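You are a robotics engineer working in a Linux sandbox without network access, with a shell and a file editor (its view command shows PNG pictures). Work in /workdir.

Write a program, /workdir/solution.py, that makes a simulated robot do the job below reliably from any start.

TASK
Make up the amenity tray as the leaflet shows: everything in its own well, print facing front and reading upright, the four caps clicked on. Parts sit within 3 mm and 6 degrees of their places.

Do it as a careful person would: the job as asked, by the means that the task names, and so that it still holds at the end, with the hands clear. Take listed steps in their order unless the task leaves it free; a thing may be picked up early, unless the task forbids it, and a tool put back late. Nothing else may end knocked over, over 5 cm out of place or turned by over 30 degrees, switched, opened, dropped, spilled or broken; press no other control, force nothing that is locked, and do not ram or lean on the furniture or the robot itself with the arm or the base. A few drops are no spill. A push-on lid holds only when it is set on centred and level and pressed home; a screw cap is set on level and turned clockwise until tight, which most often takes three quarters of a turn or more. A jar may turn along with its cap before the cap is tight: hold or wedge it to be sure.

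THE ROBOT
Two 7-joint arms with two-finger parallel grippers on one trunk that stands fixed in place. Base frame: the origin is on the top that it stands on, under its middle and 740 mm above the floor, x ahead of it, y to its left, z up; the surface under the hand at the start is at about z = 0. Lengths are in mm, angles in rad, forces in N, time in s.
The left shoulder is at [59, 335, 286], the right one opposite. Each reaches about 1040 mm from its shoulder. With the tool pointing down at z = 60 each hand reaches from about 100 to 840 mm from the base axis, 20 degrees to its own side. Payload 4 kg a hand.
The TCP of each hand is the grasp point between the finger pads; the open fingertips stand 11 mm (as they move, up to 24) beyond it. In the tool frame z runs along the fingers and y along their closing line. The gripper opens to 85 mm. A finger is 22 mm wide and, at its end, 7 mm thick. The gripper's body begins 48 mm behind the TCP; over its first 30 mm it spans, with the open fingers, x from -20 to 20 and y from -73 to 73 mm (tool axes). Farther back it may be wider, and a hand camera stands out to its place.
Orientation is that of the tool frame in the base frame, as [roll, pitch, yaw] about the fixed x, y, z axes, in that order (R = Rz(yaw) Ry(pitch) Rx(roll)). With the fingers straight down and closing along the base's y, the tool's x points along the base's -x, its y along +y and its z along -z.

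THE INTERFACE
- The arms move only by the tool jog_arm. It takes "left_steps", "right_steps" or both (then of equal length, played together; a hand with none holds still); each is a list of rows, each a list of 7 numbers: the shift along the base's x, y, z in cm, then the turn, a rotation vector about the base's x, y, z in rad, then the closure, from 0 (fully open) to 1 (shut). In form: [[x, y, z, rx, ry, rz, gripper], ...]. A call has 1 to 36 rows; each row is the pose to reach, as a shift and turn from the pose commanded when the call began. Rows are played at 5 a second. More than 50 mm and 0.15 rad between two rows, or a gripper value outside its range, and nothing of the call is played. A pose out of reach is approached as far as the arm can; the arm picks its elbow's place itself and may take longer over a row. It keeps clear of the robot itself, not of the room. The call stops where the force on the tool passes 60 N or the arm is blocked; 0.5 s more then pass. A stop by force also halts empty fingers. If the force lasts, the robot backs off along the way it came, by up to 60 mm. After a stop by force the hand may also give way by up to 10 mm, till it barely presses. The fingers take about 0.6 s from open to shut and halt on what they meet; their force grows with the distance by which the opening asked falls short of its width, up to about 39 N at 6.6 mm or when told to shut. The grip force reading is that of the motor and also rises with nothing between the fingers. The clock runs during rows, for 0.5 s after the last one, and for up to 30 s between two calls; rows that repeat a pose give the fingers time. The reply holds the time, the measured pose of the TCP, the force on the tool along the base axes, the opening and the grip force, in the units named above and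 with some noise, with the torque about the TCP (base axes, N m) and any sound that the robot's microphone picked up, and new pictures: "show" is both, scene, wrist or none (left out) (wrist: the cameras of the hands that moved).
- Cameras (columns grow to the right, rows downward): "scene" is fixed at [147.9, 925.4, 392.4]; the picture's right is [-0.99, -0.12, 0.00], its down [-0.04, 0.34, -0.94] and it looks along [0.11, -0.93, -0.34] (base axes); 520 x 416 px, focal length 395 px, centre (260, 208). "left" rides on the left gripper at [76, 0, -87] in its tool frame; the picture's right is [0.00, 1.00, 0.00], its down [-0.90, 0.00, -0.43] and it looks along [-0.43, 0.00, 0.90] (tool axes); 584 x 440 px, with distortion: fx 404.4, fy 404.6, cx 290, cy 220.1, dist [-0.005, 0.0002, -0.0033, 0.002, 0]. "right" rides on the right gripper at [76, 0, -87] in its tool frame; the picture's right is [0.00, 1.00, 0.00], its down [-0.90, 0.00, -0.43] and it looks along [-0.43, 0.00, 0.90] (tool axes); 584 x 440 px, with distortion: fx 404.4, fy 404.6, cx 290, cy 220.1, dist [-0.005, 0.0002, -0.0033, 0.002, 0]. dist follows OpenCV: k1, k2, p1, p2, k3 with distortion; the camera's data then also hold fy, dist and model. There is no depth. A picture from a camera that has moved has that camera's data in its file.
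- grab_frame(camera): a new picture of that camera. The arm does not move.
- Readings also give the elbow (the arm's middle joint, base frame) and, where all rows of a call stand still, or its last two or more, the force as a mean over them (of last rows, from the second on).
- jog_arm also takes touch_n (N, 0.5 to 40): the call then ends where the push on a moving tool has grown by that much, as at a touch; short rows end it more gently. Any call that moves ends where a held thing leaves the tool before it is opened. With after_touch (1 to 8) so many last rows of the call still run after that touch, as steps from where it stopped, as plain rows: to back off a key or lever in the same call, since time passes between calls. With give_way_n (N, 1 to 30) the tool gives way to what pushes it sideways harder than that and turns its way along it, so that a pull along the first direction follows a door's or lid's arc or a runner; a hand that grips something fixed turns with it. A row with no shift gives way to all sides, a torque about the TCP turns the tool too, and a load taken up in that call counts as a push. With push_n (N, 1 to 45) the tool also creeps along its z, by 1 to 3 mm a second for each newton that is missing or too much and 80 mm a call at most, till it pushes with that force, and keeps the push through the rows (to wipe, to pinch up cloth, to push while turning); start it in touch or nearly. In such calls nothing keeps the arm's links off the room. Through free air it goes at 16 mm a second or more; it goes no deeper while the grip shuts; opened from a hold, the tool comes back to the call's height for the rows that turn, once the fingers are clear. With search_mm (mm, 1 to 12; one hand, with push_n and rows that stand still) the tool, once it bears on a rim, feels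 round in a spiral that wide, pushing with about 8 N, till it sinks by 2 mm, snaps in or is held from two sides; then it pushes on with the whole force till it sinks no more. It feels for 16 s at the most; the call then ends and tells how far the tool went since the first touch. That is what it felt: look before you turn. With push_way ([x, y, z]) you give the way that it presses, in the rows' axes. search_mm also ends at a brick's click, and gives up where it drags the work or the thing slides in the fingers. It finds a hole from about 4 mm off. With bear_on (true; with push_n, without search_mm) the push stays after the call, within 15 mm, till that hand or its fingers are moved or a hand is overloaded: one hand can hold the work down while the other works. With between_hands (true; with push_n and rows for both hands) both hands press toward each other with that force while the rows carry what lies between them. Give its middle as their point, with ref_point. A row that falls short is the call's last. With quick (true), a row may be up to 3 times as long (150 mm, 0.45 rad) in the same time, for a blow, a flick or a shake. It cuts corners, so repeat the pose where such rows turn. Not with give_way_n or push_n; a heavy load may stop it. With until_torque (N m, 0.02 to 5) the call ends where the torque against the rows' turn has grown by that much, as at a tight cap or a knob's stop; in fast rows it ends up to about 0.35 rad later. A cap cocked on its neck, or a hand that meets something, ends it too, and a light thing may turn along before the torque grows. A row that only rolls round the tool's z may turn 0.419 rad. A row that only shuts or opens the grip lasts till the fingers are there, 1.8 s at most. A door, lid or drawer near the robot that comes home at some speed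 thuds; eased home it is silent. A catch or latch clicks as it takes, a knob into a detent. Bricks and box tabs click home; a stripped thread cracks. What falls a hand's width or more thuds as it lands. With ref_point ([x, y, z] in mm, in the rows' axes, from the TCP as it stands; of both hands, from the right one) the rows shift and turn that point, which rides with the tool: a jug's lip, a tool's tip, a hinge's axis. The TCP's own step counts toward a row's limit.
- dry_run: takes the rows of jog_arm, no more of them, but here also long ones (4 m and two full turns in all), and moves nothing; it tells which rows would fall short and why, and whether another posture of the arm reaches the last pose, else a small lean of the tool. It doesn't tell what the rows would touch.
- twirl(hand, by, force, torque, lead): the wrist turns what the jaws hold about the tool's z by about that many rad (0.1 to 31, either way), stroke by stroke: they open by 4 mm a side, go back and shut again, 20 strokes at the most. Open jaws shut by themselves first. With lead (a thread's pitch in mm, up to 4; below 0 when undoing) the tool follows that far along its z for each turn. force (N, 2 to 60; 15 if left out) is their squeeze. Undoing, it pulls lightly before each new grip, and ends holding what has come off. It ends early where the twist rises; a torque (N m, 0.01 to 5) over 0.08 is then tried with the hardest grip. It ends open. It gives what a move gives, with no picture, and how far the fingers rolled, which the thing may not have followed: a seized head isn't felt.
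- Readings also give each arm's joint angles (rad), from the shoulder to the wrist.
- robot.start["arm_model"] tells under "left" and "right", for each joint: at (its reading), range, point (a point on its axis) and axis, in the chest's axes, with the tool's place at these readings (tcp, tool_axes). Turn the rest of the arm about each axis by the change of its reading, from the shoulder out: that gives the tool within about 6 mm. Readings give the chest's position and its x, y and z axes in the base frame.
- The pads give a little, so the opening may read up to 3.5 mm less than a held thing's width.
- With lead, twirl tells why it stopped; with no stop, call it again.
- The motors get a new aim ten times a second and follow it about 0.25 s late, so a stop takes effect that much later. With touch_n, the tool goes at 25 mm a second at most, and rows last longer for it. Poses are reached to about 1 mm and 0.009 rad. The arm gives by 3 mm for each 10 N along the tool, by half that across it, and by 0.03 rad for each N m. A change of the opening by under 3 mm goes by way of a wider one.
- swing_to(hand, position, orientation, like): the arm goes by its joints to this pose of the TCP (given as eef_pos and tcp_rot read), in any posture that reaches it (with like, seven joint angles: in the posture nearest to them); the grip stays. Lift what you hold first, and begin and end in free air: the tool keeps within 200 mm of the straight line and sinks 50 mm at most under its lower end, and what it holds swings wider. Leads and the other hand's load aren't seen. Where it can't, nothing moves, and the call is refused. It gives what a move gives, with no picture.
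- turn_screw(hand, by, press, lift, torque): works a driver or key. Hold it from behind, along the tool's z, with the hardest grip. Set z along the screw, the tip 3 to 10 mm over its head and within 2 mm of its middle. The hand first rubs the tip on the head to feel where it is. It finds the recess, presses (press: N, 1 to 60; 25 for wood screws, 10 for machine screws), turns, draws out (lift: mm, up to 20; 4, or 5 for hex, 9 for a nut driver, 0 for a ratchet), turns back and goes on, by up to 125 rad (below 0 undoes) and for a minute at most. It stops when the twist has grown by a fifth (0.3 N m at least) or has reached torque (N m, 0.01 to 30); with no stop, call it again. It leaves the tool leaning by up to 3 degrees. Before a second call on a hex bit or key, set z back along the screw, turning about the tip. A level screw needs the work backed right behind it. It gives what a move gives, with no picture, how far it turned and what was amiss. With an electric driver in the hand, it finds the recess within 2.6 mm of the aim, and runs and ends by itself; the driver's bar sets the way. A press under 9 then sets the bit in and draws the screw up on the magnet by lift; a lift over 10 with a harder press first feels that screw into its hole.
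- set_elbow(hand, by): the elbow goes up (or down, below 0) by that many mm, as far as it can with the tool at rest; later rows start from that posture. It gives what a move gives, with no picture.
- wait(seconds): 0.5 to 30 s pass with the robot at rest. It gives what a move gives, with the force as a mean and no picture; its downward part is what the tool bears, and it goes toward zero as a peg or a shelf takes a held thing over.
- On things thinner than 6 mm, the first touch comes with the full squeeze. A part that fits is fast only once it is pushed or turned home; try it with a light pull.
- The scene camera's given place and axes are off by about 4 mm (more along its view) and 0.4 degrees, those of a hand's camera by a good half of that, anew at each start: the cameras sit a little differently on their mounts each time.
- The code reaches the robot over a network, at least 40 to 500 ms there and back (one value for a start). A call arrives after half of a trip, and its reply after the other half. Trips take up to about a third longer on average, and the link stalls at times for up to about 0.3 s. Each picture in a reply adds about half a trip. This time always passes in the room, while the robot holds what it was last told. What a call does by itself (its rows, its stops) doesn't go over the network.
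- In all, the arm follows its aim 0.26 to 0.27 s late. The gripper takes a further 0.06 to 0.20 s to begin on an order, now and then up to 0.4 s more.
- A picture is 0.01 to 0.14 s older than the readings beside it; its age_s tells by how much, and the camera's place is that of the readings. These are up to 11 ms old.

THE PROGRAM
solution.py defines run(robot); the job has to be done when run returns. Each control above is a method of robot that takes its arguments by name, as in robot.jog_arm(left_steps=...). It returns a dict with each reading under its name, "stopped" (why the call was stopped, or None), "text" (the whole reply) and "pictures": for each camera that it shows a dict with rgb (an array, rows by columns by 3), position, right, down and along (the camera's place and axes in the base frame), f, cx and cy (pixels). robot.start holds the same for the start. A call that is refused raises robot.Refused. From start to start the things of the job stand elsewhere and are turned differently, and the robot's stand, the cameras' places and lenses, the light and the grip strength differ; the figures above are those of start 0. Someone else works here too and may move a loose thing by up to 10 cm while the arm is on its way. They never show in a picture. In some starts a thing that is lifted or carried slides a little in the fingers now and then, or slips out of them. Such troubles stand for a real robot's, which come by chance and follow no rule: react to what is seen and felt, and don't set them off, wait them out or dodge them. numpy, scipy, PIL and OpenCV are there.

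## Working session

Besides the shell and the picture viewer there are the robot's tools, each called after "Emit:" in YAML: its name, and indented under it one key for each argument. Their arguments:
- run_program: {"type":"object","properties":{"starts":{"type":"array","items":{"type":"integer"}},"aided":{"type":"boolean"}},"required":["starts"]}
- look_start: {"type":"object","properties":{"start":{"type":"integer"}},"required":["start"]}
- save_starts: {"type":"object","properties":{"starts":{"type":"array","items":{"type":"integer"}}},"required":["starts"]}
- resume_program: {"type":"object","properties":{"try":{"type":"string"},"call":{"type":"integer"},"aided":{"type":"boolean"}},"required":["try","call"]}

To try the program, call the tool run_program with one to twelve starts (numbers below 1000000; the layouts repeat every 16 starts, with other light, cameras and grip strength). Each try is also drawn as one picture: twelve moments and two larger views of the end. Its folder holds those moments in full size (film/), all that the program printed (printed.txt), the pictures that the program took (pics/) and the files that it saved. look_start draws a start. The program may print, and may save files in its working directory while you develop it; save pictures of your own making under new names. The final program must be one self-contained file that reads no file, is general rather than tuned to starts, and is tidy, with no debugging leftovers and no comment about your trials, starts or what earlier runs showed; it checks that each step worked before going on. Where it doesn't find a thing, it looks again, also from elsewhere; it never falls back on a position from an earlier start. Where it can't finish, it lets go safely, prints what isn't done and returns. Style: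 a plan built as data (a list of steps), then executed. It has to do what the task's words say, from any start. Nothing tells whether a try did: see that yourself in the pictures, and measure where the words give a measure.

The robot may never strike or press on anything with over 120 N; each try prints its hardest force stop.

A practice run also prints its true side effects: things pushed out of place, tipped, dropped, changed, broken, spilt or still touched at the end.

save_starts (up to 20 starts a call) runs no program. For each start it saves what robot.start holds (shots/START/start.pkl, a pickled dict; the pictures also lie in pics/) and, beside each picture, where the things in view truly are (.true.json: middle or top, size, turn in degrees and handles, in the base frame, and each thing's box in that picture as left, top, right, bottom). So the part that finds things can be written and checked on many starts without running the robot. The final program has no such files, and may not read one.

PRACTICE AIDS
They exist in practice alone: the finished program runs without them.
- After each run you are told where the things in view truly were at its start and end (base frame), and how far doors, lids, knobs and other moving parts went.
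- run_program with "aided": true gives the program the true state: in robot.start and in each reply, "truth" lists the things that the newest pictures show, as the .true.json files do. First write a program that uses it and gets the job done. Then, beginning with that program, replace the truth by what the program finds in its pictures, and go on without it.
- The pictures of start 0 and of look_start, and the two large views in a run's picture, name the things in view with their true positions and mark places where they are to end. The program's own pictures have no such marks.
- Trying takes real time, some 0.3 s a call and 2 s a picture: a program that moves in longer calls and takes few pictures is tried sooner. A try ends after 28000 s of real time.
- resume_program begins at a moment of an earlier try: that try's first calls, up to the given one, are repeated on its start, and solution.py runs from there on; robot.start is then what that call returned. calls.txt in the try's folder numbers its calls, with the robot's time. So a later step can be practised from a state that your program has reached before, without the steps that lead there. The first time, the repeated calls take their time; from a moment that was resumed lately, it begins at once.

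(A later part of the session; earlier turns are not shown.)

```bash
cd /workdir && cat src/a_head.py src/b_things.py
```

```text
"""Make up the amenity tray as the leaflet shows.

The hand cameras are calibrated on the tray, the parts are found by colour and
fitted by their edges, and each one is then picked up, measured in the hand, set
into its well and checked. Lengths are in mm, angles in rad, poses are 4 x 4.
"""
import itertools
from contextlib import suppress
from dataclasses import dataclass, field, replace
from functools import cached_property, lru_cache

import cv2
import numpy as np
from scipy import ndimage
from scipy.cluster.vq import kmeans2
from scipy.optimize import least_squares
from scipy.spatial import ConvexHull
from scipy.spatial.transform import Rotation

# ------------------------------------------------------------------ geometry

X, Y, Z = np.eye(3)
DOWN = np.diag([-1.0, 1.0, -1.0, 1.0])


class Trouble(Exception):
    """A step did not work; the message says what was seen or felt."""


class NoWay(Trouble):
    """A hand cannot get to a pose, and has not set out for it."""


class OutOfReach(Trouble):
    """A part can't be found, or can't be got at."""


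def make_pose(axes, place):
    pose = np.eye(4)
    pose[:3, :3], pose[:3, 3] = axes, place
    return pose


def shift(x=0.0, y=0.0, z=0.0):
    return make_pose(np.eye(3), (x, y, z))


def turn(vector):
    return make_pose(cv2.Rodrigues(np.asarray(vector, float))[0], 0.0)


def nudge(six):
    """The pose given by three shifts and a rotation vector."""
    return shift(*six[:3]) @ turn(six[3:])


def standing(x, y, yaw, z=0.0):
    return shift(x, y, z) @ turn(Z * yaw)


def inverse(pose):
    return make_pose(pose[:3, :3].T, -pose[:3, 3] @ pose[:3, :3])


def carry(pose, points):
    """Points of a frame (or of a stack of frames) in the frame above it."""
    return points @ np.swapaxes(pose[..., :3, :3], -1, -2) + (
        pose[:3, 3] if pose.ndim == 2 else pose[..., None, :3, 3])


def turn_vector(pose):
    return Rotation.from_matrix(pose[:3, :3]).as_rotvec()


def angle_between(pose, other):
    return length(turn_vector(pose @ inverse(other)))


def yaw_of(pose):
    """The turn about the vertical that is left when the lean is taken out."""
    return np.arctan2(pose[1, 0] - pose[0, 1], pose[0, 0] + pose[1, 1])


def lean_of(pose):
    return np.arccos(np.clip(pose[2, 2], -1.0, 1.0))


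def wrap(angle):
    return (angle + np.pi) % (2 * np.pi) - np.pi


def length(vectors):
    return np.linalg.norm(vectors, axis=-1)


def unit(vectors):
    return vectors / np.maximum(length(vectors), 1e-9)[..., None]


def compass(count):
    """So many level unit vectors, evenly spread."""
    angles = np.arange(count) * 2 * np.pi / count
    return np.c_[np.cos(angles), np.sin(angles), np.zeros(count)]


@dataclass
class Solid:
    """A box about its middle; its upright edges may be rounded, up to a cylinder."""
    pose: np.ndarray
    half: tuple
    radius: float = 0.0

    def moved(self, pose):
        return replace(self, pose=pose @ self.pose)

    def swollen(self, by):
        return Solid(self.pose, tuple(np.add(self.half, by)), self.radius and self.radius + by)

    def distance(self, points):
        out = np.abs((points - self.pose[:3, 3]) @ self.pose[:3, :3]) - self.half
        a, b, up = out[..., 0] + self.radius, out[..., 1] + self.radius, out[..., 2]
        side = np.hypot(np.maximum(a, 0), np.maximum(b, 0)) + np.minimum(np.maximum(a, b), 0) - self.radius
        return np.hypot(np.maximum(side, 0), np.maximum(up, 0)) + np.minimum(np.maximum(side, up), 0)


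def cylinder(radius, low, high, x=0.0, y=0.0):
    return Solid(shift(x, y, (low + high) / 2), (radius, radius, (high - low) / 2), radius)


def block(width, depth, height):
    return Solid(shift(z=height / 2), (width / 2, depth / 2, height / 2))


def clearance(points, radii, solids, enough=40.0):
    """The narrowest gap between balls and solids, as far as it is under `enough`."""
    flat = points.reshape(-1, 3)
    low, high = flat.min(0), flat.max(0)
    gap = enough
    for solid in solids:
        middle = solid.pose[:3, 3]
        if length(middle - np.clip(middle, low, high)) - length(np.array(solid.half)) - np.max(radii) < gap:
            gap = min(gap, np.min(solid.distance(points) - radii))
    return gap


def outline(x, y, z, width, depth=None, spacing=4.0):
    """Points and tangents round a level rectangle, or round a circle if it has no depth."""
    if depth is None:
        out = compass(int(np.pi * width / spacing))
        return out * width / 2 + (x, y, z), np.cross(Z, out)
    corners = np.array([(-1, -1, 0), (1, -1, 0), (1, 1, 0), (-1, 1, 0)]) * (width / 2, depth / 2, 0) + (x, y, z)
    return joined(segment(a, b, spacing) for a, b in zip(corners, np.roll(corners, -1, 0)))


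def segment(a, b, spacing):
    count = max(int(length(b - a) / spacing) - 1, 1)
    return np.linspace(a, b, count + 2)[1:-1], np.tile(unit(b - a), (count, 1))


def joined(pieces):
    return tuple(np.concatenate(column) for column in zip(*pieces))


# ------------------------------------------------------------------ the hand

FULL_OPENING = 85.0
CAMERA = np.array([76.0, 0.0, -87.0])
PAD = np.array(list(itertools.product(range(-10, 11), [0], np.arange(-25.4, -1))))  # from the middle of its tip


def fingertip(opening):
    """How far the fingertips stand beyond the TCP; they swing on a 57.5 mm link."""
    return np.sqrt(57.5 ** 2 - (opening / 2 - 5.7) ** 2) - 33.2


@lru_cache(maxsize=None)
def hand_balls(opening):
    """The hand as balls in the tool frame: middles and radii."""
    pad, tip = opening / 2, fingertip(opening)
    half = [(x, pad + out, tip - back, 0.0) for x in (-11, -4, 4, 11)
            for out, back in ((0, 0), (7, 0), (0, 12), (0, 24), (13.5, 7), (13.5, 17), (13.5, 28), (13.5, 38))]
    for x in (-9, 9):
        half += [(x * 1.3, pad + 9, tip - 47, 9), (x, 0, -61, 13), (x, 18, -64, 13), (x, 38, -75, 13)]
        half += [(x, y, z, 9) for y, z in np.linspace((pad + 25, tip - 52), (64, -78), 4)]
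    half += [(58, 28, -152, 25)]
    middle = [(83, 0, -100, 27), (-38, 0, -102, 30), (58, 0, -152, 25), (0, 0, -110, 42), (0, 0, -140, 44)]
    middle += [(0, 0, z, 52) for z in range(-175, -330, -35)]
    balls = np.vstack([half, np.array(half) * (1, -1, 1, 1), middle])
    return balls[:, :3], balls[:, 3]


def finger_solids(opening):
    """What the fingers hide from the hand's own camera, in the tool frame."""
    pad, tip = opening / 2, fingertip(opening)
    return [solid for side in (-1, 1) for solid in (
        Solid(shift(0, side * (pad + 7), tip - 19), (12.5, 8.5, 20.5)),
        Solid(shift(0, side * (pad + 17), tip - 58), (21, 19, 21)))]


# ------------------------------------------------------------------ the things

TRAY_TOP, WELL_FLOOR = 18.0, 6.0
LEVELS = (0.0, WELL_FLOOR, TRAY_TOP)
TABLE = Solid(shift(300, 0, -50), (1000, 1500, 50))
LEAFLET_SOLIDS = [Solid(turn(X * -0.524) @ shift(z=153), (216, 6, 159)), block(425, 193, 6).moved(shift(y=96)),
                  block(425, 20, 170).moved(shift(y=115))]
CARD_BLOCK, CARD_FOOT = block(80, 32, 14), 3.0
WELLS = [*((x, 58, 31.7) for x in (-170, -124, -78, -32)), (20, 66, 57.3, 3.5), (85, 50, 57.7), (157, 50, 57.7),
         (-100, -12, 171.7, 25.7), (-100, -64, 171.7, 25.7), (55, -42, 57.8, 77.8),
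         (150, -18, 53.7, 21.7), (150, -68, 53.7, 21.7)]  # x, y, then diameter or width and depth
TRAY_EDGES = joined(outline(x, y, TRAY_TOP, *size) for x, y, *size in [(0, 0, 400, 190), *WELLS])
CIRCLE = compass(32)
SQUARE = CIRCLE / np.abs(CIRCLE).max(1, keepdims=True)
QUARTER_TURNS = [make_pose(axes, 0.0) for axes in Rotation.create_group("O").as_matrix()]


class Tray(Solid):
    """A slab with the wells sunk into it."""
    GRID = np.dstack([*np.meshgrid(np.arange(-200, 201), np.arange(-95, 96)), np.full((191, 401), 50)])
    FROM_WALL = -np.float32([
        (block(*size, 100) if size[1:] else cylinder(size[0] / 2, 0, 100)).distance(grid - (x, y, 0))
        for grid in [GRID] for x, y, *size in WELLS]).min(0)

    def distance(self, points):
        local = carry(inverse(self.pose), points) + self.half
        return np.maximum(super().distance(points), np.minimum(sample(self.FROM_WALL, local[..., :2]), local[..., 2] - WELL_FLOOR))


SLAB = block(400, 190, TRAY_TOP)
TRAY = Tray(SLAB.pose, SLAB.half)


class Shape:
    """A surface through level rings (half width, half depth, corner radius, height), kept as its edges."""

    def __init__(self, rings, spacing=3.0):
        wide, deep, radius, _ = np.max(rings, 0)
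        arc = np.linspace(0, np.pi / 2, int(radius / 2) + 4 if radius else 1)
        grid = np.array([[(sx * (w - r) + r * np.cos(a), sy * (d - r) + r * np.sin(a), z)
                          for i, (sx, sy) in enumerate(((1, 1), (-1, 1), (-1, -1), (1, -1)))
                          for a in (arc[:-1] if radius == wide else arc) + i * np.pi / 2] for w, d, r, z in rings])
        onward = np.roll(grid, -1, 1)
        sides = unit(np.cross((onward - grid)[:-1], grid[1:] - grid[:-1]))
        faces = np.concatenate([[np.tile(-Z, (grid.shape[1], 1))], sides, [np.tile(Z, (grid.shape[1], 1))]])
        edges = [(grid[i, j], onward[i, j], faces[i + 1, j], faces[i, j]) for i, j in np.ndindex(grid.shape[:2])]
        edges += [(grid[i, j], grid[i + 1, j], sides[i, j - 1], sides[i, j]) for i, j in np.ndindex(sides.shape[:2])]
        self.points, self.tangents, self.left, self.right = joined(
            np.broadcast_arrays(*segment(a, b, spacing), left, right) for a, b, left, right in edges)
        self.sharp = np.sum(self.left * self.right, 1) < 0.55
        self.vertices = grid.reshape(-1, 3)
        self.size = np.array([2 * wide, 2 * deep, grid[..., 2].max()])
        self.middle = Z * self.size[2] / 2
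        self.levers = np.hypot(np.roll(self.size, 1), np.roll(self.size, 2)) / 2  # how far it reaches from each axis
        self.round = radius == wide
        self.flips = [shift(*self.middle) @ flip @ shift(*-self.middle) for flip in QUARTER_TURNS
                      if np.allclose(np.abs(carry(flip, self.size)), self.size, atol=4.1)]  # these hardly change its outline

    @cached_property
    def skin(self):
        """Points spread evenly over its surface, and their normals."""
        hull, chance = ConvexHull(self.vertices), np.random.default_rng(0)
        corners = self.vertices[hull.simplices]
        areas = length(np.cross(corners[:, 1] - corners[:, 0], corners[:, 2] - corners[:, 0]))
        faces = chance.choice(len(areas), 6000, p=areas / areas.sum())
        points = np.einsum("ni,nij->nj", chance.dirichlet((1, 1, 1), len(faces)), corners[faces])
        means, _ = kmeans2(np.c_[points, 5 * hull.equations[faces, :3]], 160, minit="++", seed=0)
        return means[:, :3], unit(means[:, 3:])

    def foot(self, pose):
        """The height of its lowest point."""
        return carry(pose, self.vertices)[:, 2].min()

    def edges(self, eye):
        """Points and tangents of the edges seen from a place in its frame, and which of them are its outline."""
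        left, right = (np.sum(face * (eye - self.points), 1) > 0 for face in (self.left, self.right))
        keep = (left != right) | (self.sharp & left)
        return self.points[keep], (self.tangents * np.where(left, -1, 1)[:, None])[keep], (left != right)[keep]


def turned_shape(*profile):
    return Shape([(radius, radius, radius, height) for radius, height in profile])


def box_shape(width, depth, height):
    return Shape([(width / 2, depth / 2, 0, 0), (width / 2, depth / 2, 0, height)], spacing=min(3, depth / 3))


def pebble_shape(width, depth, height, radius):
    bulges = [(radius * np.sin(a), radius * (1 - np.cos(a))) for a in np.radians([20, 45, 70, 90])]
    rings = [(width / 2 - radius + out, depth / 2 - radius + out, out, z) for out, z in bulges]
    return Shape(rings + [(*ring, height - z) for *ring, z in rings[::-1]])


class Lettering:
    """Lines of print (text, half width, bottom, top) as a grid of spots on a face, flat or bent round a bottle."""
    GRAIN = 0.5

    def __init__(self, face, lines, radius=1e6):
        _, halves, bottoms, tops = zip(*lines)
        across, up = np.meshgrid(np.arange(-max(halves) - 1, max(halves) + 1.1, self.GRAIN),
                                 np.arange(min(bottoms) - 2.5, max(tops) + 2.1, self.GRAIN))
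        ink = np.zeros(across.shape)
        for text, half, bottom, top in lines:
            sheet = cv2.putText(np.zeros((200, 1000), np.uint8), text, (50, 130), cv2.FONT_HERSHEY_SIMPLEX, 3, 1, 12)
            left, upper, wide, high = cv2.boundingRect(sheet)
            ink += ndimage.map_coordinates(ndimage.gaussian_filter(sheet * (0.6 if text == "-" else 1.0), 3), (
                upper + (top - up) / (top - bottom) * high, left + (across + half) / (2 * half) * wide), order=1)
        self.ink = self.detail(ndimage.gaussian_filter(ink, 1))
        normals = np.dstack([np.sin(across / radius), 0 * up, np.cos(across / radius)])
        self.spots = carry(face, (normals - Z) * radius + up[..., None] * Y)
        self.normals = normals @ face[:3, :3].T
        self.face = face @ shift(y=up.mean())

    @staticmethod
    def detail(grid):
        """What is left of the grid's values without grain and shading."""
        grid = ndimage.gaussian_filter(grid, 1)
        return grid - ndimage.gaussian_filter1d(grid, 6, axis=0)


def front_face(depth):
    return shift(y=-depth / 2) @ turn(X * np.pi / 2)


@dataclass(eq=False)
class Kind:
    """What parts of one sort share. Their frame has its origin under the middle, the print facing -y."""
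    shape: Shape
    solids: list
    sure: tuple  # a sighting needs these shares of the outline and of the colour
    pinches: list  # closing direction, width, reluctance
    heights: tuple  # where it may be pinched, best first
    bite: float  # how far the fingertips go past that point
    lettering: Lettering = None
    turns: int = 1  # in how many turns it fits its place
    sink: float = TRAY_TOP - WELL_FLOOR  # how deep it goes into or over what takes it
    aside: float = 0.0  # the pinch is so far off the middle, to keep one end in the camera's view
    hollow: tuple = None  # spots just outside its hollow and just inside, the end they are seen from, their contrast
    squeeze: float = 12.0  # the opening asked falls so far short of its width; cartons bear little

    @cached_property
    def grasps(self):
        """Ways to hold it: reluctance, width, and the tool's pose in its frame."""
        grasps = []
        for (across, width, cost), (rank, height), angle in itertools.product(
                self.pinches, enumerate(self.heights), np.radians(range(0, 360, 10))):
            along = carry(turn(across * angle), Y if across[2] else -Z)
            point = self.shape.middle if across[2] else Z * height + np.cross(Z, across) * self.aside
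            tool = make_pose(np.c_[np.cross(across, along), across, along], point + along * (self.bite - fingertip(width)))
            points, radii = hand_balls(width)
            if clearance(carry(tool, points[radii > 0]), radii[radii > 0], self.solids) > 1:
                grasps.append((cost + rank, width, tool))
        return grasps

    @cached_property
    def rests(self):
        """Ways to rest on a level, with its middle over the origin, and how many holds each is from upright."""
        rests = []
        for way in (0 * Z, X, -X, Y, -Y, 2 * X):
            pose = turn(way * np.pi / 2) @ shift(*-self.shape.middle)
            direct = any(np.allclose(way, across) for across, _, _ in self.pinches)
            rests.append((int(way.any()) * (2 - direct), shift(z=-self.shape.foot(pose)) @ pose))
        return rests


def both_ways(*pinches):
    return [(sign * across, width, cost) for across, width, cost in pinches for sign in (1, -1)]


BOTTLE = Kind(
    turned_shape((15, 0), (15, 54), (7, 72)), [cylinder(15, 0, 57), cylinder(8, 57, 72)], sure=(0.7, 0.3),
    pinches=[(way, 30, 1 + way[0]) for way in compass(24)], heights=(40, 47), bite=10,
    lettering=Lettering(turn(Z * -0.03) @ front_face(30), radius=15, lines=[
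        ("Bramelune", 12.8, 41, 45), ("-", 7.5, 38.4, 39), ("-", 16, 31, 35.5), ("35 ml", 9.3, 23, 28.5)]))
CAP = Kind(
    turned_shape((11.4, 0), (11.4, 15)), [cylinder(11.5, 0, 15)], sure=(0.9, 0.55),
    pinches=both_ways((X, 23, 0)), heights=(6.5, 9.5), bite=4, turns=24, sink=10, squeeze=23,
    hollow=(9.3 * CIRCLE, 6.6 * CIRCLE, -1, 0.25))
CARD = Kind(
    box_shape(56, 3, 70), [block(56, 3, 70)], sure=(0.55, 0.2),
    pinches=both_ways((Y, 3, 0), (X, 56, 6)), heights=(50, 60), bite=10,
    lettering=Lettering(front_face(3), [("Bramelune", 19.5, 53.5, 59.5), ("-", 11, 46.3, 47.3), ("WELCOME", 24, 30.5, 37.5)]))
GLASS = Kind(
    turned_shape((27, 0), (28, 85)), [cylinder(28, 0, 85)], sure=(0.88, 0.7),
    pinches=both_ways((X, 56, 0)), heights=(68, 76, 55), bite=12, turns=24, hollow=(24 * CIRCLE + 5 * Z, 24 * CIRCLE + 13 * Z, 0, 0.08))
KIT = Kind(
    box_shape(170, 24, 26), [block(170, 24, 26)], sure=(0.5, 0.5),
    pinches=both_ways((Y, 24, 0), (Z, 26, 0)), heights=(17.5,), bite=3, aside=15, squeeze=4.5,
    lettering=Lettering(shift(z=26), [("DENTAL KIT", 40, -5, 5)]))
DISH = Kind(
    Shape([(28, 38, 6, 0), (28, 38, 6, 25.7)]), [block(56, 76, 26)], sure=(0.5, 0.75),
    pinches=both_ways((X, 56, 0), (Y, 76, 4)), heights=(17.5,), bite=3, turns=2,
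    hollow=(SQUARE * (25.5, 35.5, 0) + 25 * Z, SQUARE * (21.5, 31.5, 0) + 25 * Z, 1, 0.3))
SOAP = Kind(
    pebble_shape(42, 62, 22, 5.4), [block(42, 62, 22)], sure=(0.55, 0.8),
    pinches=both_ways((X, 42, 0), (Y, 62, 1)), heights=(14.5, 17, 20), bite=3, turns=2, sink=10)
BOX = Kind(
    box_shape(52, 20, 56), [block(52, 20, 56)], sure=(0.62, 0.5),
    pinches=both_ways((Y, 20, 0), (X, 52, 1.5)), heights=(40, 46, 51), bite=8, squeeze=4.5,
    lettering=Lettering(front_face(20), [
        ("Bramelune", 18, 42.5, 48), ("-", 10.5, 36.3, 37.3), ("-", 22, 23, 30.5), ("-", 16, 8, 18)]))


@dataclass(eq=False)
class Part:
    """A step of the plan, and what is known of its part so far."""
    name: str
    kind: Kind
    colour: str
    place: np.ndarray  # its pose on the tray
    rests_on: str = "tray"
    pose: np.ndarray = None
    last_place: np.ndarray = None
    in_view: bool = False
    oriented: bool = False  # it is known which way up and which way round it is
    has_fallen: bool = False
    placed: bool = False
    failed_holds: list = field(default_factory=list)
    stages_used: list = field(default_factory=list)

    @property
    def middle(self):
        return carry(self.pose, self.kind.shape.middle)

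    @property
    def solids(self):
        return [] if self.pose is None else [solid.moved(self.pose) for solid in self.kind.solids]


def make_plan():
    """The leaflet's steps in their order."""
    bottles = [("shampoo", "orange", -170), ("conditioner", "cream", -124),
               ("bath gel", "green", -78), ("body lotion", "pink", -32)]
    return [
        *(Part(name, BOTTLE, colour, shift(x, 58, WELL_FLOOR)) for name, colour, x in bottles),
        *(Part(f"cap of the {name}", CAP, "black", shift(x, 58, WELL_FLOOR + 62), name) for name, _, x in bottles),
        Part("welcome card", CARD, "red", shift(20, 66, WELL_FLOOR)),
        Part("left glass", GLASS, "table", shift(85, 50, WELL_FLOOR)),
        Part("right glass", GLASS, "table", shift(157, 50, WELL_FLOOR)),
        Part("blue dental kit", KIT, "blue", shift(-100, -12, WELL_FLOOR)),
        Part("white dental kit", KIT, "white", shift(-100, -64, WELL_FLOOR)),
        Part("soap dish", DISH, "white", shift(55, -42, WELL_FLOOR)),
        Part("yellow soap", SOAP, "yellow", shift(55, -42, WELL_FLOOR + 16), "soap dish"),
        Part("shower cap box", BOX, "teal", shift(150, -18, WELL_FLOOR)),
        Part("cotton pads box", BOX, "purple", shift(150, -68, WELL_FLOOR)),
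    ]
```

```bash
cd /workdir && cat src/c_view.py src/d_fit.py src/e_find.py src/e_print.py
```

```text
# ------------------------------------------------------------------ pictures

# Colours as the logarithms of red and of blue over green, with white at zero.
TINTS = {
    "table": [(-0.125, -0.055), (-0.19, -0.07)], "neutral": [(0, 0.01)], "cream": [(0.025, -0.11)],
    "wood": [(0.12, -0.07), (0.24, -0.16)],
    "orange": [(0.43, -0.62), (0.5, -0.9)], "green": [(-0.3, -0.25), (-0.5, -0.38)], "pink": [(0.3, 0.02)],
    "red": [(0.85, -0.1), (0.7, -0.25)], "blue": [(-0.3, 0.3)], "yellow": [(0.1, -0.52)], "teal": [(-0.52, 0)], "purple": [(0.18, 0.31)],
}
PALE = {"white": (-0.45, "neutral"), "paper": (-0.2, "neutral", "cream"), "table": (-0.75, "table")}  # least brightness


class View:
    """A picture of a hand's camera, with the hand's state when it was taken."""

    def __init__(self, arm):
        picture = arm.reply["pictures"][arm.side]
        self.arm, self.tool, self.opening = arm, arm.pose, arm.read("width")
        self.rgb = np.asarray(picture["rgb"], np.float32)
        axes = Rotation.from_matrix(np.c_[picture["right"], picture["down"], picture["along"]]).as_matrix()
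        self.given = make_pose(axes, picture["position"])
        self.focal = np.array([picture["f"], picture.get("fy", picture["f"])])
        self.centre = np.array([picture["cx"], picture["cy"]])
        self.distortion = picture.get("dist", np.zeros(5))
        self.size = np.array(self.rgb.shape[1::-1])
        self.fingers = [solid.moved(self.tool) for solid in finger_solids(self.opening)]

    @property
    def pose(self):
        return self.given @ self.arm.lens_fix

    @property
    def eye(self):
        return self.pose[:3, 3]

    def logs(self):
        """Each pixel's tint as the camera gives it, and the logarithm of its brightness."""
        logs = np.log(cv2.GaussianBlur(self.rgb, (0, 0), 0.7) + 10)
        return logs[..., ::2] - logs[..., 1:2], logs.mean(2)

    @cached_property
    def shades(self):
        """The number of each pixel's nearest tint, and the logarithm of its brightness over the table's."""
        tint, light = self.logs()
        red, blue = (tint[..., i] - np.float32(self.arm.colour_cast[i]) for i in (0, 1))
        nearest = np.argmin([np.min([(red - r) ** 2 + (blue - b) ** 2 for r, b in tints], 0)
                             for tints in TINTS.values()], 0).astype(np.uint8)
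        return nearest, light - (np.median(light[nearest == 0]) if np.mean(nearest == 0) > 0.05 else 5.1)

    def colour(self, name):
        """Where the picture has this colour."""
        nearest, light = self.shades

        def tinted(*names):
            return np.isin(list(TINTS), names)[nearest]

        if name == "black":
            mask = tinted("neutral", "cream", "table") & (light < -0.75) | tinted("neutral") & (light < -0.25)
        elif name == "glass":  # it darkens the table behind it
            plain = tinted("table")
            for _ in range(3):
                shade = light - cv2.blur(light * plain, (151, 151)) / (cv2.blur(np.float32(plain), (151, 151)) + 1e-6)
                plain = tinted("table") & (shade > -0.04)
            mask = tinted("table") & (shade < -0.11)
        elif name in PALE:
            mask = tinted(*PALE[name][1:]) & (light > PALE[name][0])
        else:
            mask = tinted(name)
        return mask.astype(np.float32)

    @cached_property
    def open_field(self):
        """Where the picture shows neither the fingers nor its own border."""
        mask = np.zeros(self.size[::-1], np.float32)
        mask[2:-2, 2:-2] = 1
        for solid in self.fingers:
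            corners = np.array(list(itertools.product((-1, 1), repeat=3))) * solid.half
            fill_hull(mask, self.project(carry(solid.pose, corners)), 0)
        return mask

    def project(self, points):
        local = carry(inverse(self.pose), points)
        depth = np.maximum(local[..., 2], 0.3 * length(local[..., :2]) + 1e-6)
        x, y = local[..., 0] / depth, local[..., 1] / depth
        k1, k2, p1, p2, k3 = self.distortion
        r = x * x + y * y
        gain = 1 + r * (k1 + r * (k2 + r * k3))
        return np.stack([x * gain + 2 * p1 * x * y + p2 * (r + 2 * x * x),
                         y * gain + 2 * p2 * x * y + p1 * (r + 2 * y * y)], -1) * self.focal + self.centre

    def on_level(self, pixels, height):
        """Where the rays of these pixels meet a level plane (without the slight distortion)."""
        flat = (np.asarray(pixels) - self.centre) / self.focal
        rays = np.concatenate([flat, np.ones_like(flat[..., :1])], -1) @ self.pose[:3, :3].T
        return self.eye + rays * (height - self.eye[2]) / np.minimum(rays[..., 2:], -0.05)

    def sees(self, points, solids=(), border=3):
        pixels = self.project(points)
        inside = np.all((pixels > border) & (pixels < self.size - 1 - border), -1)
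        return inside & in_sight(self.eye, points, [*self.fingers, *solids])


def in_sight(eye, points, solids):
    """Which points no solid hides from the eye."""
    free = np.ones(points.shape[:-1], bool)
    middle = points.reshape(-1, 3).mean(0)
    sight, extent = middle - eye, length(points - middle).max()
    for solid in solids:
        offset = solid.pose[:3, 3] - eye
        if length(offset - sight * np.clip(offset @ sight / (sight @ sight), 0, 1)) > extent + np.linalg.norm(solid.half):
            continue
        start = carry(inverse(solid.pose), eye)
        ray = carry(inverse(solid.pose), points) - start + 1e-9
        ends = (np.multiply.outer((-1, 1), solid.half) - start) / ray[..., None, :]
        enter, leave = ends.min(-2).max(-1), ends.max(-2).min(-1)
        if solid.radius:
            a, b = np.sum(ray[..., :2] ** 2, -1), ray[..., :2] @ start[:2]
            root = np.sqrt(np.maximum(b * b - a * (start[:2] @ start[:2] - solid.radius ** 2), 0))
            enter, leave = np.maximum(enter, (-b - root) / a), np.minimum(leave, (root - b) / a)
        free &= np.maximum(enter, 0) >= np.minimum(leave, 1 - 0.5 / length(ray))
    return free


def fill_hull(mask, pixels, value=1):
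    cv2.fillConvexPoly(mask, cv2.convexHull(np.round(pixels * 8).astype(np.int32)), value, shift=3)
    return mask


def colour_cast(views):
    """How far a camera's tints are off, told by the commonest pale green in its pictures: the table's."""
    tints = np.concatenate([tint[light > 4.2][::7] for tint, light in map(View.logs, views)])
    tints = tints[(tints.sum(1) < -0.12) & (tints.sum(1) > -0.3)]
    middle = np.median(tints, 0)
    for _ in range(5):
        middle = np.median(tints[length(tints - middle) < np.percentile(length(tints - middle), 50)], 0)
    return middle - TINTS["table"][0]


def sample(image, pixels):
    """The image's values at pixels of any shape."""
    flat = pixels.reshape(-1, 2).astype(np.float32)
    padded = np.resize(flat, (len(flat) // 1024 + 1, 1024, 2))
    values = cv2.remap(image, padded, None, cv2.INTER_LINEAR, borderMode=cv2.BORDER_REPLICATE)
    return values.reshape(-1, *image.shape[2:])[:len(flat)].reshape(pixels.shape[:-1] + image.shape[2:])


# ------------------------------------------------------------------ fitting edges

PROFILE_STEP = 0.5


class Crossings:
    """Short lines through a picture, across the places where a model's edges should be."""

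    def __init__(self, view, pose, points, tangents, reach):
        self.view, self.points = view, points
        self.pixels = view.project(carry(pose, points))
        along = unit(view.project(carry(pose, points + 0.1 * tangents)) - self.pixels)
        self.normals = np.c_[along[:, 1], -along[:, 0]]
        self.offsets = np.arange(-np.ceil(reach) - 1, np.ceil(reach) + 1.1, PROFILE_STEP)
        self.lines = self.pixels[:, None] + self.offsets[:, None] * self.normals[:, None]
        colours = np.mean([sample(view.rgb, self.lines + along[:, None] * side) for side in (-1, 0, 1)], 0)
        self.strength = length(ndimage.gaussian_filter1d(colours, 1.3, axis=1, order=1, mode="nearest")) / PROFILE_STEP

    def moved(self, pose):
        """How far along its line each edge lies at this pose, in pixels."""
        return np.sum((self.view.project(carry(pose, self.points)) - self.pixels) * self.normals, -1)

    def found(self, spread, contrast=8.0):
        """The offset of the best edge near the middle of each line, and a weight for it."""
        before, here, after = self.strength[:, :-2], self.strength[:, 1:-1], self.strength[:, 2:]
        peaks = here * (here >= before) * (here > after)
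        at = np.arange(len(peaks)), np.argmax(np.sqrt(peaks) * np.exp(-0.5 * (self.offsets[1:-1] / spread) ** 2), 1)
        between = 0.5 * (before[at] - after[at]) / np.minimum(before[at] - 2 * here[at] + after[at], -1e-6)
        return self.offsets[1:-1][at[1]] + np.clip(between, -1, 1) * PROFILE_STEP, np.clip(peaks[at] / contrast - 0.3, 0, 1)


def tray_crossings(view, tray, solids, reach):
    points, tangents = TRAY_EDGES
    seen = view.sees(carry(tray, points), solids, reach + 2)
    return Crossings(view, tray, points[seen], tangents[seen], reach)


def fit_tray(views, tray, solids, calibrate=False):
    """The tray's pose from its edges and, if asked, the camera's true place on the hand."""
    arm, guess = views[0].arm, tray
    for reach in (8, 4, 2):
        sets = [tray_crossings(view, tray, solids, reach) for view in views]
        edges = [crossings.found(0.7 * reach) for crossings in sets]
        fix = np.r_[arm.lens_fix[:3, 3], turn_vector(arm.lens_fix)]

        def misfit(numbers):
            if calibrate:
                arm.lens_fix = nudge(numbers[3:])
            pose = tray @ standing(*numbers[:3])
            change = inverse(guess) @ pose  # held back a little, for pictures that show few edges
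            return np.concatenate([*((c.moved(pose) - offset) * weight for c, (offset, weight) in zip(sets, edges)),
                                   np.tile([*change[:2, 3] / 12, yaw_of(change) * 40], 9)])

        best = least_squares(misfit, np.r_[0, 0, 0, fix if calibrate else []], loss="cauchy", f_scale=0.2 * reach, x_scale="jac")
        misfit(best.x)
        tray = tray @ standing(*best.x[:3])
    weight = np.concatenate([weight for _, weight in edges])
    return tray, np.mean((np.abs(best.fun[:len(weight)]) < 1) & (weight > 0.3))


def say_of(slopes):
    """A weight for each edge point that is greater where few others tell the same, as at a long box's ends."""
    return np.sum(slopes * np.linalg.solve(slopes @ slopes.T + np.eye(len(slopes)), slopes), 0) ** 0.7


def fit_part(views, part, pose, frame, spread, solids):
    """A part's pose by its edges, and the share of its outline that is found there.

    It may be off the given pose by about `spread`: three shifts and three turns in `frame`.
    """
    spread = np.asarray(spread, float)
    basis = np.diag(spread)[spread > 0]
    contrast = 2.5 if part.kind is GLASS else 5.0
    scatter = np.random.default_rng(0).normal(size=(1500, len(basis)))
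    scatter[0] = 0

    def pose_at(numbers):
        return frame @ nudge(numbers @ basis) @ inverse(frame) @ pose

    def cross(numbers, reach):
        now, sets, is_outline = pose_at(numbers), [], []
        for view in views:
            points, tangents, outer = part.kind.shape.edges(carry(inverse(now), view.eye))
            seen = view.sees(carry(now, points), solids)
            sets.append(Crossings(view, now, points[seen], tangents[seen], reach))
            is_outline += list(outer[seen])
        nudged = [pose_at(numbers + 0.01 * way) for way in np.eye(len(basis))]
        return sets, np.hstack([[crossings.moved(near) * 100 for near in nudged] for crossings in sets]), np.array(is_outline)

    numbers = np.zeros(len(basis))
    _, slopes, is_outline = cross(numbers, 1)
    if is_outline.sum() < 10:
        return pose, 0.0
    pixels = np.percentile(length(slopes.T), 90)
    colours = [view.colour(part.colour) * (part.kind is not GLASS) for view in views]
    for scale in (1.0, 0.3):
        sets, slopes, is_outline = cross(numbers, 2.5 * scale * pixels + 2)
        inside = np.vstack([sample(colour, crossings.lines) for colour, crossings in zip(colours, sets)])
        merit = np.tanh(np.vstack([crossings.strength for crossings in sets]) / (2 * contrast))
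        merit -= is_outline[:, None] * 5 * ndimage.gaussian_filter1d(inside, 3, axis=1, order=1, mode="nearest")
        merit *= say_of(slopes)[:, None]
        step = np.zeros(len(basis))
        for width in scale * np.array([1.0, 0.4, 0.15]):
            blurred = ndimage.gaussian_filter1d(merit, 1 + 0.25 * width * pixels, axis=1, mode="constant")
            trials = step + scatter * width
            at = np.clip(np.round((trials @ slopes - sets[0].offsets[0]) / PROFILE_STEP), 0, merit.shape[1] - 1)
            total = blurred[np.arange(len(merit)), at.astype(int)].sum(1)
            step = trials[np.argmax(total * (1 - 0.02 * length(numbers + trials) ** 2))]
        numbers = numbers + step
    for reach in (3, 2):
        sets, slopes, is_outline = cross(numbers, reach)
        offset, weight = joined(crossings.found(0.6 * reach, contrast) for crossings in sets)
        slopes, numbers = np.vstack([slopes, is_outline]), np.r_[numbers, 0]  # blur may swell the whole outline
        for _ in range(5):
            trust = 0.3 * weight / (1 + (offset / (0.3 * reach)) ** 2)
            step = np.linalg.solve((slopes * trust) @ slopes.T + np.eye(len(slopes)), (slopes * trust) @ offset - numbers)
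            numbers, offset = numbers + step, offset - step @ slopes
        numbers, offset = numbers[:-1], offset + 0.5 * numbers[-1]
    say = is_outline * say_of(slopes[:-1])
    return pose_at(numbers), np.sum(say * weight * (np.abs(offset) < 1.2)) / (say.sum() + 1e-9)


def fit_resting(view, part, pose, solids, slack):
    """As fit_part, for a part that can only have slid on what it rests on."""
    shape = part.kind.shape
    middle = carry(pose, shape.middle)
    spin = 0 if shape.round and abs(pose[2, 2]) > 0.99 else slack / length((carry(pose, shape.vertices) - middle)[:, :2]).max()
    return fit_part([view], part, pose, shift(*middle), (slack, slack, 0, 0, 0, spin), solids)


# ------------------------------------------------------------------ finding things

CELL = 4.0
AROUND = compass(24)[:, :2]
MAP_CELLS = np.stack(np.meshgrid(np.arange(-100, 900, CELL), np.arange(-1000, 1000, CELL), [0.0], indexing="ij"), -1)[:, :, 0]


def colour_maps(views, names, height):
    """For each cell of the map, the share of the views that show each of these colours there."""
    sums, count = np.zeros((len(names), *MAP_CELLS.shape[:2]), np.float32), 1e-3
    for view in views:
        pixels = view.project(MAP_CELLS + Z * height)
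        seen = sample(view.open_field, pixels)
        sums += [sample(view.colour(name), pixels) * seen for name in names]
        count = count + seen
    return sums / count


def best_match(evidence, pattern, yaws):
    """The standing pose at which a pattern (a function of points in its frame) best matches a map."""
    steps = np.arange(-62, 63) * CELL
    patch = np.stack(np.meshgrid(steps, steps, [0.0], indexing="ij"), -1)[:, :, 0]
    matches = []
    for yaw in yaws:
        kernel = pattern(carry(turn(Z * -yaw), patch)).astype(np.float32)
        match = cv2.filter2D(evidence, -1, kernel / np.abs(kernel).sum(), borderType=cv2.BORDER_CONSTANT)
        matches.append((match.max(), *MAP_CELLS.reshape(-1, 3)[match.argmax(), :2], yaw))
    score, *numbers = max(matches)
    return standing(*numbers), score


def find_tray(views):
    def pattern(points):
        return np.where(TRAY.distance(points + Z * 9) < 0, 1, -1) * (SLAB.distance(points) < 16)

    wood, table, cream = colour_maps(views, ("wood", "table", "cream"), TRAY_TOP)
    return best_match(wood - table - cream, pattern, np.radians(np.arange(0, 360, 2.5)))


def find_leaflet(views):
    """The middle of the leaflet's foot: a strip of paper with the table before it and beside it."""
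    def pattern(points):
        x, y = np.abs(points[..., 0]), points[..., 1]
        return np.where((x < 210) & (y > 0), 1, -1) * (x < 230) * (y > -16) * (y < np.where(x > 190, 50, 16))

    paper, table = colour_maps(views, ("paper", "table"), 8.0)
    return best_match(paper - table, pattern, np.radians(np.arange(-130, -49, 2)))


def find_table(views):
    """The corners of the table top, as a contour in x and y."""
    green = ndimage.binary_opening(colour_maps(views, ["table"], 0.0)[0] > 0.5, iterations=3)
    labels, _ = ndimage.label(green)
    return cv2.convexHull(MAP_CELLS[labels == np.argmax(np.bincount(labels[green]))][:, :2].astype(np.float32))


def extents(pixels):
    """How far a set of pixels reaches in each of the directions round it."""
    return np.max(pixels @ AROUND.T, -2)


def patches(view, part):
    """The extents of the patches of a part's colour."""
    own = cv2.morphologyEx(view.colour(part.colour) * view.open_field, cv2.MORPH_OPEN, np.ones((2, 2)))
    scale = view.focal[0] / view.eye[2]
    mask = cv2.morphologyEx(own, cv2.MORPH_CLOSE, np.ones((int(2 * scale) * 2 + 1,) * 2)).astype(np.uint8)
    hulls = map(cv2.convexHull, cv2.findContours(mask, cv2.RETR_EXTERNAL, cv2.CHAIN_APPROX_SIMPLE)[0])
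    face = np.prod(np.sort(part.kind.shape.size)[::2]) * scale ** 2
    return [extents(hull[:, 0]) for hull in hulls if max(0.1 * face, 40) < cv2.contourArea(hull) < 40 * face]


def patch_misfit(drawn, patch):
    """The shift that lays drawn extents best over a patch's, and by how much they then stand out all round."""
    slide = (patch - drawn) @ AROUND * 2 / len(AROUND)
    return slide, drawn + slide @ AROUND.T - patch


def patch_guesses(view, part, rest):
    """Poses at which the part, resting in this way, would cover a patch of its colour."""
    shape = part.kind.shape
    middle = carry(rest, shape.middle)
    yaws = [0] if shape.round and abs(rest[2, 2]) > 0.99 else np.radians(range(-180, 180 if shape.round else 0, 4))
    for patch in patches(view, part):
        centre = patch_misfit(0, patch)[0]
        place = view.on_level(centre, middle[2])
        poses = np.array([standing(*place[:2], yaw) for yaw in yaws]) @ shift(*-middle[:2]) @ rest
        slides, spare = patch_misfit(extents(view.project(carry(poses, shape.vertices))), patch)
        best = np.argmin(np.mean(np.maximum(spare, -3 * spare), 1))
        size = np.mean(patch)
        if -0.3 * size < np.mean(spare[best]) < 1.3 * size:
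            loose = AROUND[np.argmax(spare[best])] * spare[best].max()
            for end in (0, 1, -1) if length(loose) > 6 else (0,):
                yield shift(*(view.on_level(centre + slides[best] + end * loose, middle[2]) - place)) @ poses[best]


def glass_guesses(view, height):
    """Poses at which a standing glass's faint, darker outline shows on the table."""
    radius, tall = GLASS.shape.size[0] / 2, GLASS.shape.size[2]
    light = cv2.GaussianBlur(view.logs()[1], (0, 0), 1.2)
    plain = cv2.erode(view.colour("table") * view.open_field, np.ones((5, 5)))
    slope = np.dstack(np.gradient(light)[::-1])
    slope *= (plain / np.maximum(length(slope), 0.02))[..., None]
    columns, rows = np.meshgrid(np.arange(0, view.size[0], 3), np.arange(0, view.size[1], 3))
    places = view.on_level(np.dstack([columns, rows]), height + tall / 2) - Z * tall / 2
    score = 0
    for out in compass(24):
        rim_is_outline = (places + out * radius - view.eye) @ out > 0
        points = places + out * radius + Z * tall * rim_is_outline[..., None]
        pixels = view.project(points)
        along = unit(view.project(points + np.cross(out, Z)) - pixels)
        score = score + np.sum(sample(slope, pixels) * along[..., ::-1] * (1, -1), -1) / 24
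    return [shift(*place) for place in places[(score > 0.35) & (score == ndimage.maximum_filter(score, 9))]]


def colour_share(view, part, pose, solids):
    """The share of the part's colour inside its outline, less the share just outside."""
    shape = part.kind.shape
    if part.kind is GLASS and shape.foot(pose) > 3:
        return 1.0  # off the table it has no colour to go by
    points, _, is_outline = shape.edges(carry(inverse(pose), view.eye))
    rim, middle = carry(pose, points[is_outline]), carry(pose, shape.middle)
    sight = unit(middle - view.eye)
    outward = unit(rim - middle - np.outer((rim - middle) @ sight, sight))
    colour = view.colour(part.colour)

    def share(spots):
        seen = view.sees(spots, solids)
        return np.sum(sample(colour, view.project(spots)) * seen) / max(seen.sum(), 0.5 * len(spots))

    inside = share(np.vstack([middle + (rim - middle) * t for t in (0.3, 0.55, 0.7, 0.85)]))
    return inside if part.kind is GLASS else inside - share(rim + 7 * outward)


def share_in_view(view, part, pose, solids):
    """How much of the part's outline this view could show."""
    points, _, is_outline = part.kind.shape.edges(carry(inverse(pose), view.eye))
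    return view.sees(carry(pose, points[is_outline]), solids).mean()


def distance_between(part, pose, other):
    """How far apart the part's corners are in two poses, at the most."""
    return length(carry(pose - other, part.kind.shape.vertices)).max()


def turned_like(part, pose, other):
    """Of the poses that give the part the same outline, the one nearest to another."""
    if part.kind.shape.round:
        return pose @ turn(Z * yaw_of(inverse(pose) @ other))
    return min((pose @ flip for flip in part.kind.shape.flips), key=lambda twin: angle_between(twin, other))


def sighting(view, part, guess, solids, slack=4.0):
    """The part's pose near a guess, and a mark for it that is 1 or more where it is surely there."""
    pose, support = fit_resting(view, part, guess, solids, slack)
    if support > 0.3 and distance_between(part, pose, guess) > 1.5 * slack:
        pose, support = fit_resting(view, part, pose, solids, slack)
    return pose, support / part.kind.sure[0] * np.clip(colour_share(view, part, pose, solids) / part.kind.sure[1], 0, 1)


# ------------------------------------------------------------------ reading print

def print_match(view, part, pose, solids):
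    """How well the picture shows the part's print where this pose has it; zero if that place can't be seen."""
    lettering = part.kind.lettering
    spots = carry(pose, lettering.spots)
    seen = np.sum((lettering.normals @ pose[:3, :3].T) * unit(view.eye - spots), -1) > 0.22
    if seen.mean() > 0.55:
        seen &= view.sees(spots, solids)
    if seen.mean() <= 0.55:
        return 0.0
    found = lettering.detail(np.log(sample(view.rgb, view.project(spots)).mean(-1) + 10))[seen]
    ink = lettering.ink[seen] * (-1 if part.kind is BOTTLE or part.colour == "white" else 1)
    return found @ ink / np.sqrt((found @ found + 0.015 ** 2 * len(ink)) * (ink @ ink))


def print_normal(part, pose):
    return (pose @ part.kind.lettering.face)[:3, 2]


def faces_eye(part, pose, eye):
    """Whether the print would be read well from there: not too flat on, a bottle's from its front."""
    x, _, z = unit(carry(inverse(pose @ part.kind.lettering.face), eye))
    return z > 0.35 and abs(x) < 0.5 * z if part.kind.shape.round else z > 0.48


def lookalikes(part, degrees):
    """The poses that its outline leaves open; a round part's in these turns."""
    shape = part.kind.shape
    if shape.round:
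        return [part.pose @ turn(Z * angle) for angle in np.radians(degrees)]
    poses = [part.pose @ flip for flip in shape.flips if part.has_fallen or flip[2, 2] > 0.5]
    poses.sort(key=lambda pose: 3 * lean_of(pose) + angle_between(pose, part.pose))
    return [shift(z=shape.foot(part.pose) - shape.foot(pose)) @ pose for pose in poses]


def read_print(view, part, solids):
    """Of the poses that its outline leaves open, the one that the part's print shows, and how well."""
    def best_of(poses, offsets):
        trials = list(itertools.product(poses, offsets))
        marks = [print_match(view, part, pose @ shift(*offset), solids) for pose, offset in trials]
        return *trials[np.argmax(marks)], max(marks)

    poses = lookalikes(part, range(0, 360, 6))
    if not part.kind.shape.round:
        return best_of(poses, np.outer(np.linspace(-1.6, 1.6, 5), print_normal(part, np.eye(4))))[::2]
    pose, offset, _ = best_of(poses, np.outer(np.linspace(-2.6, 2.6, 5), Z))
    poses = [pose @ turn(Z * angle) for angle in np.radians(np.arange(-5, 5.1, 0.5))]
    return best_of(poses, offset + np.outer((-0.5, 0, 0.5), Z))[::2]
```

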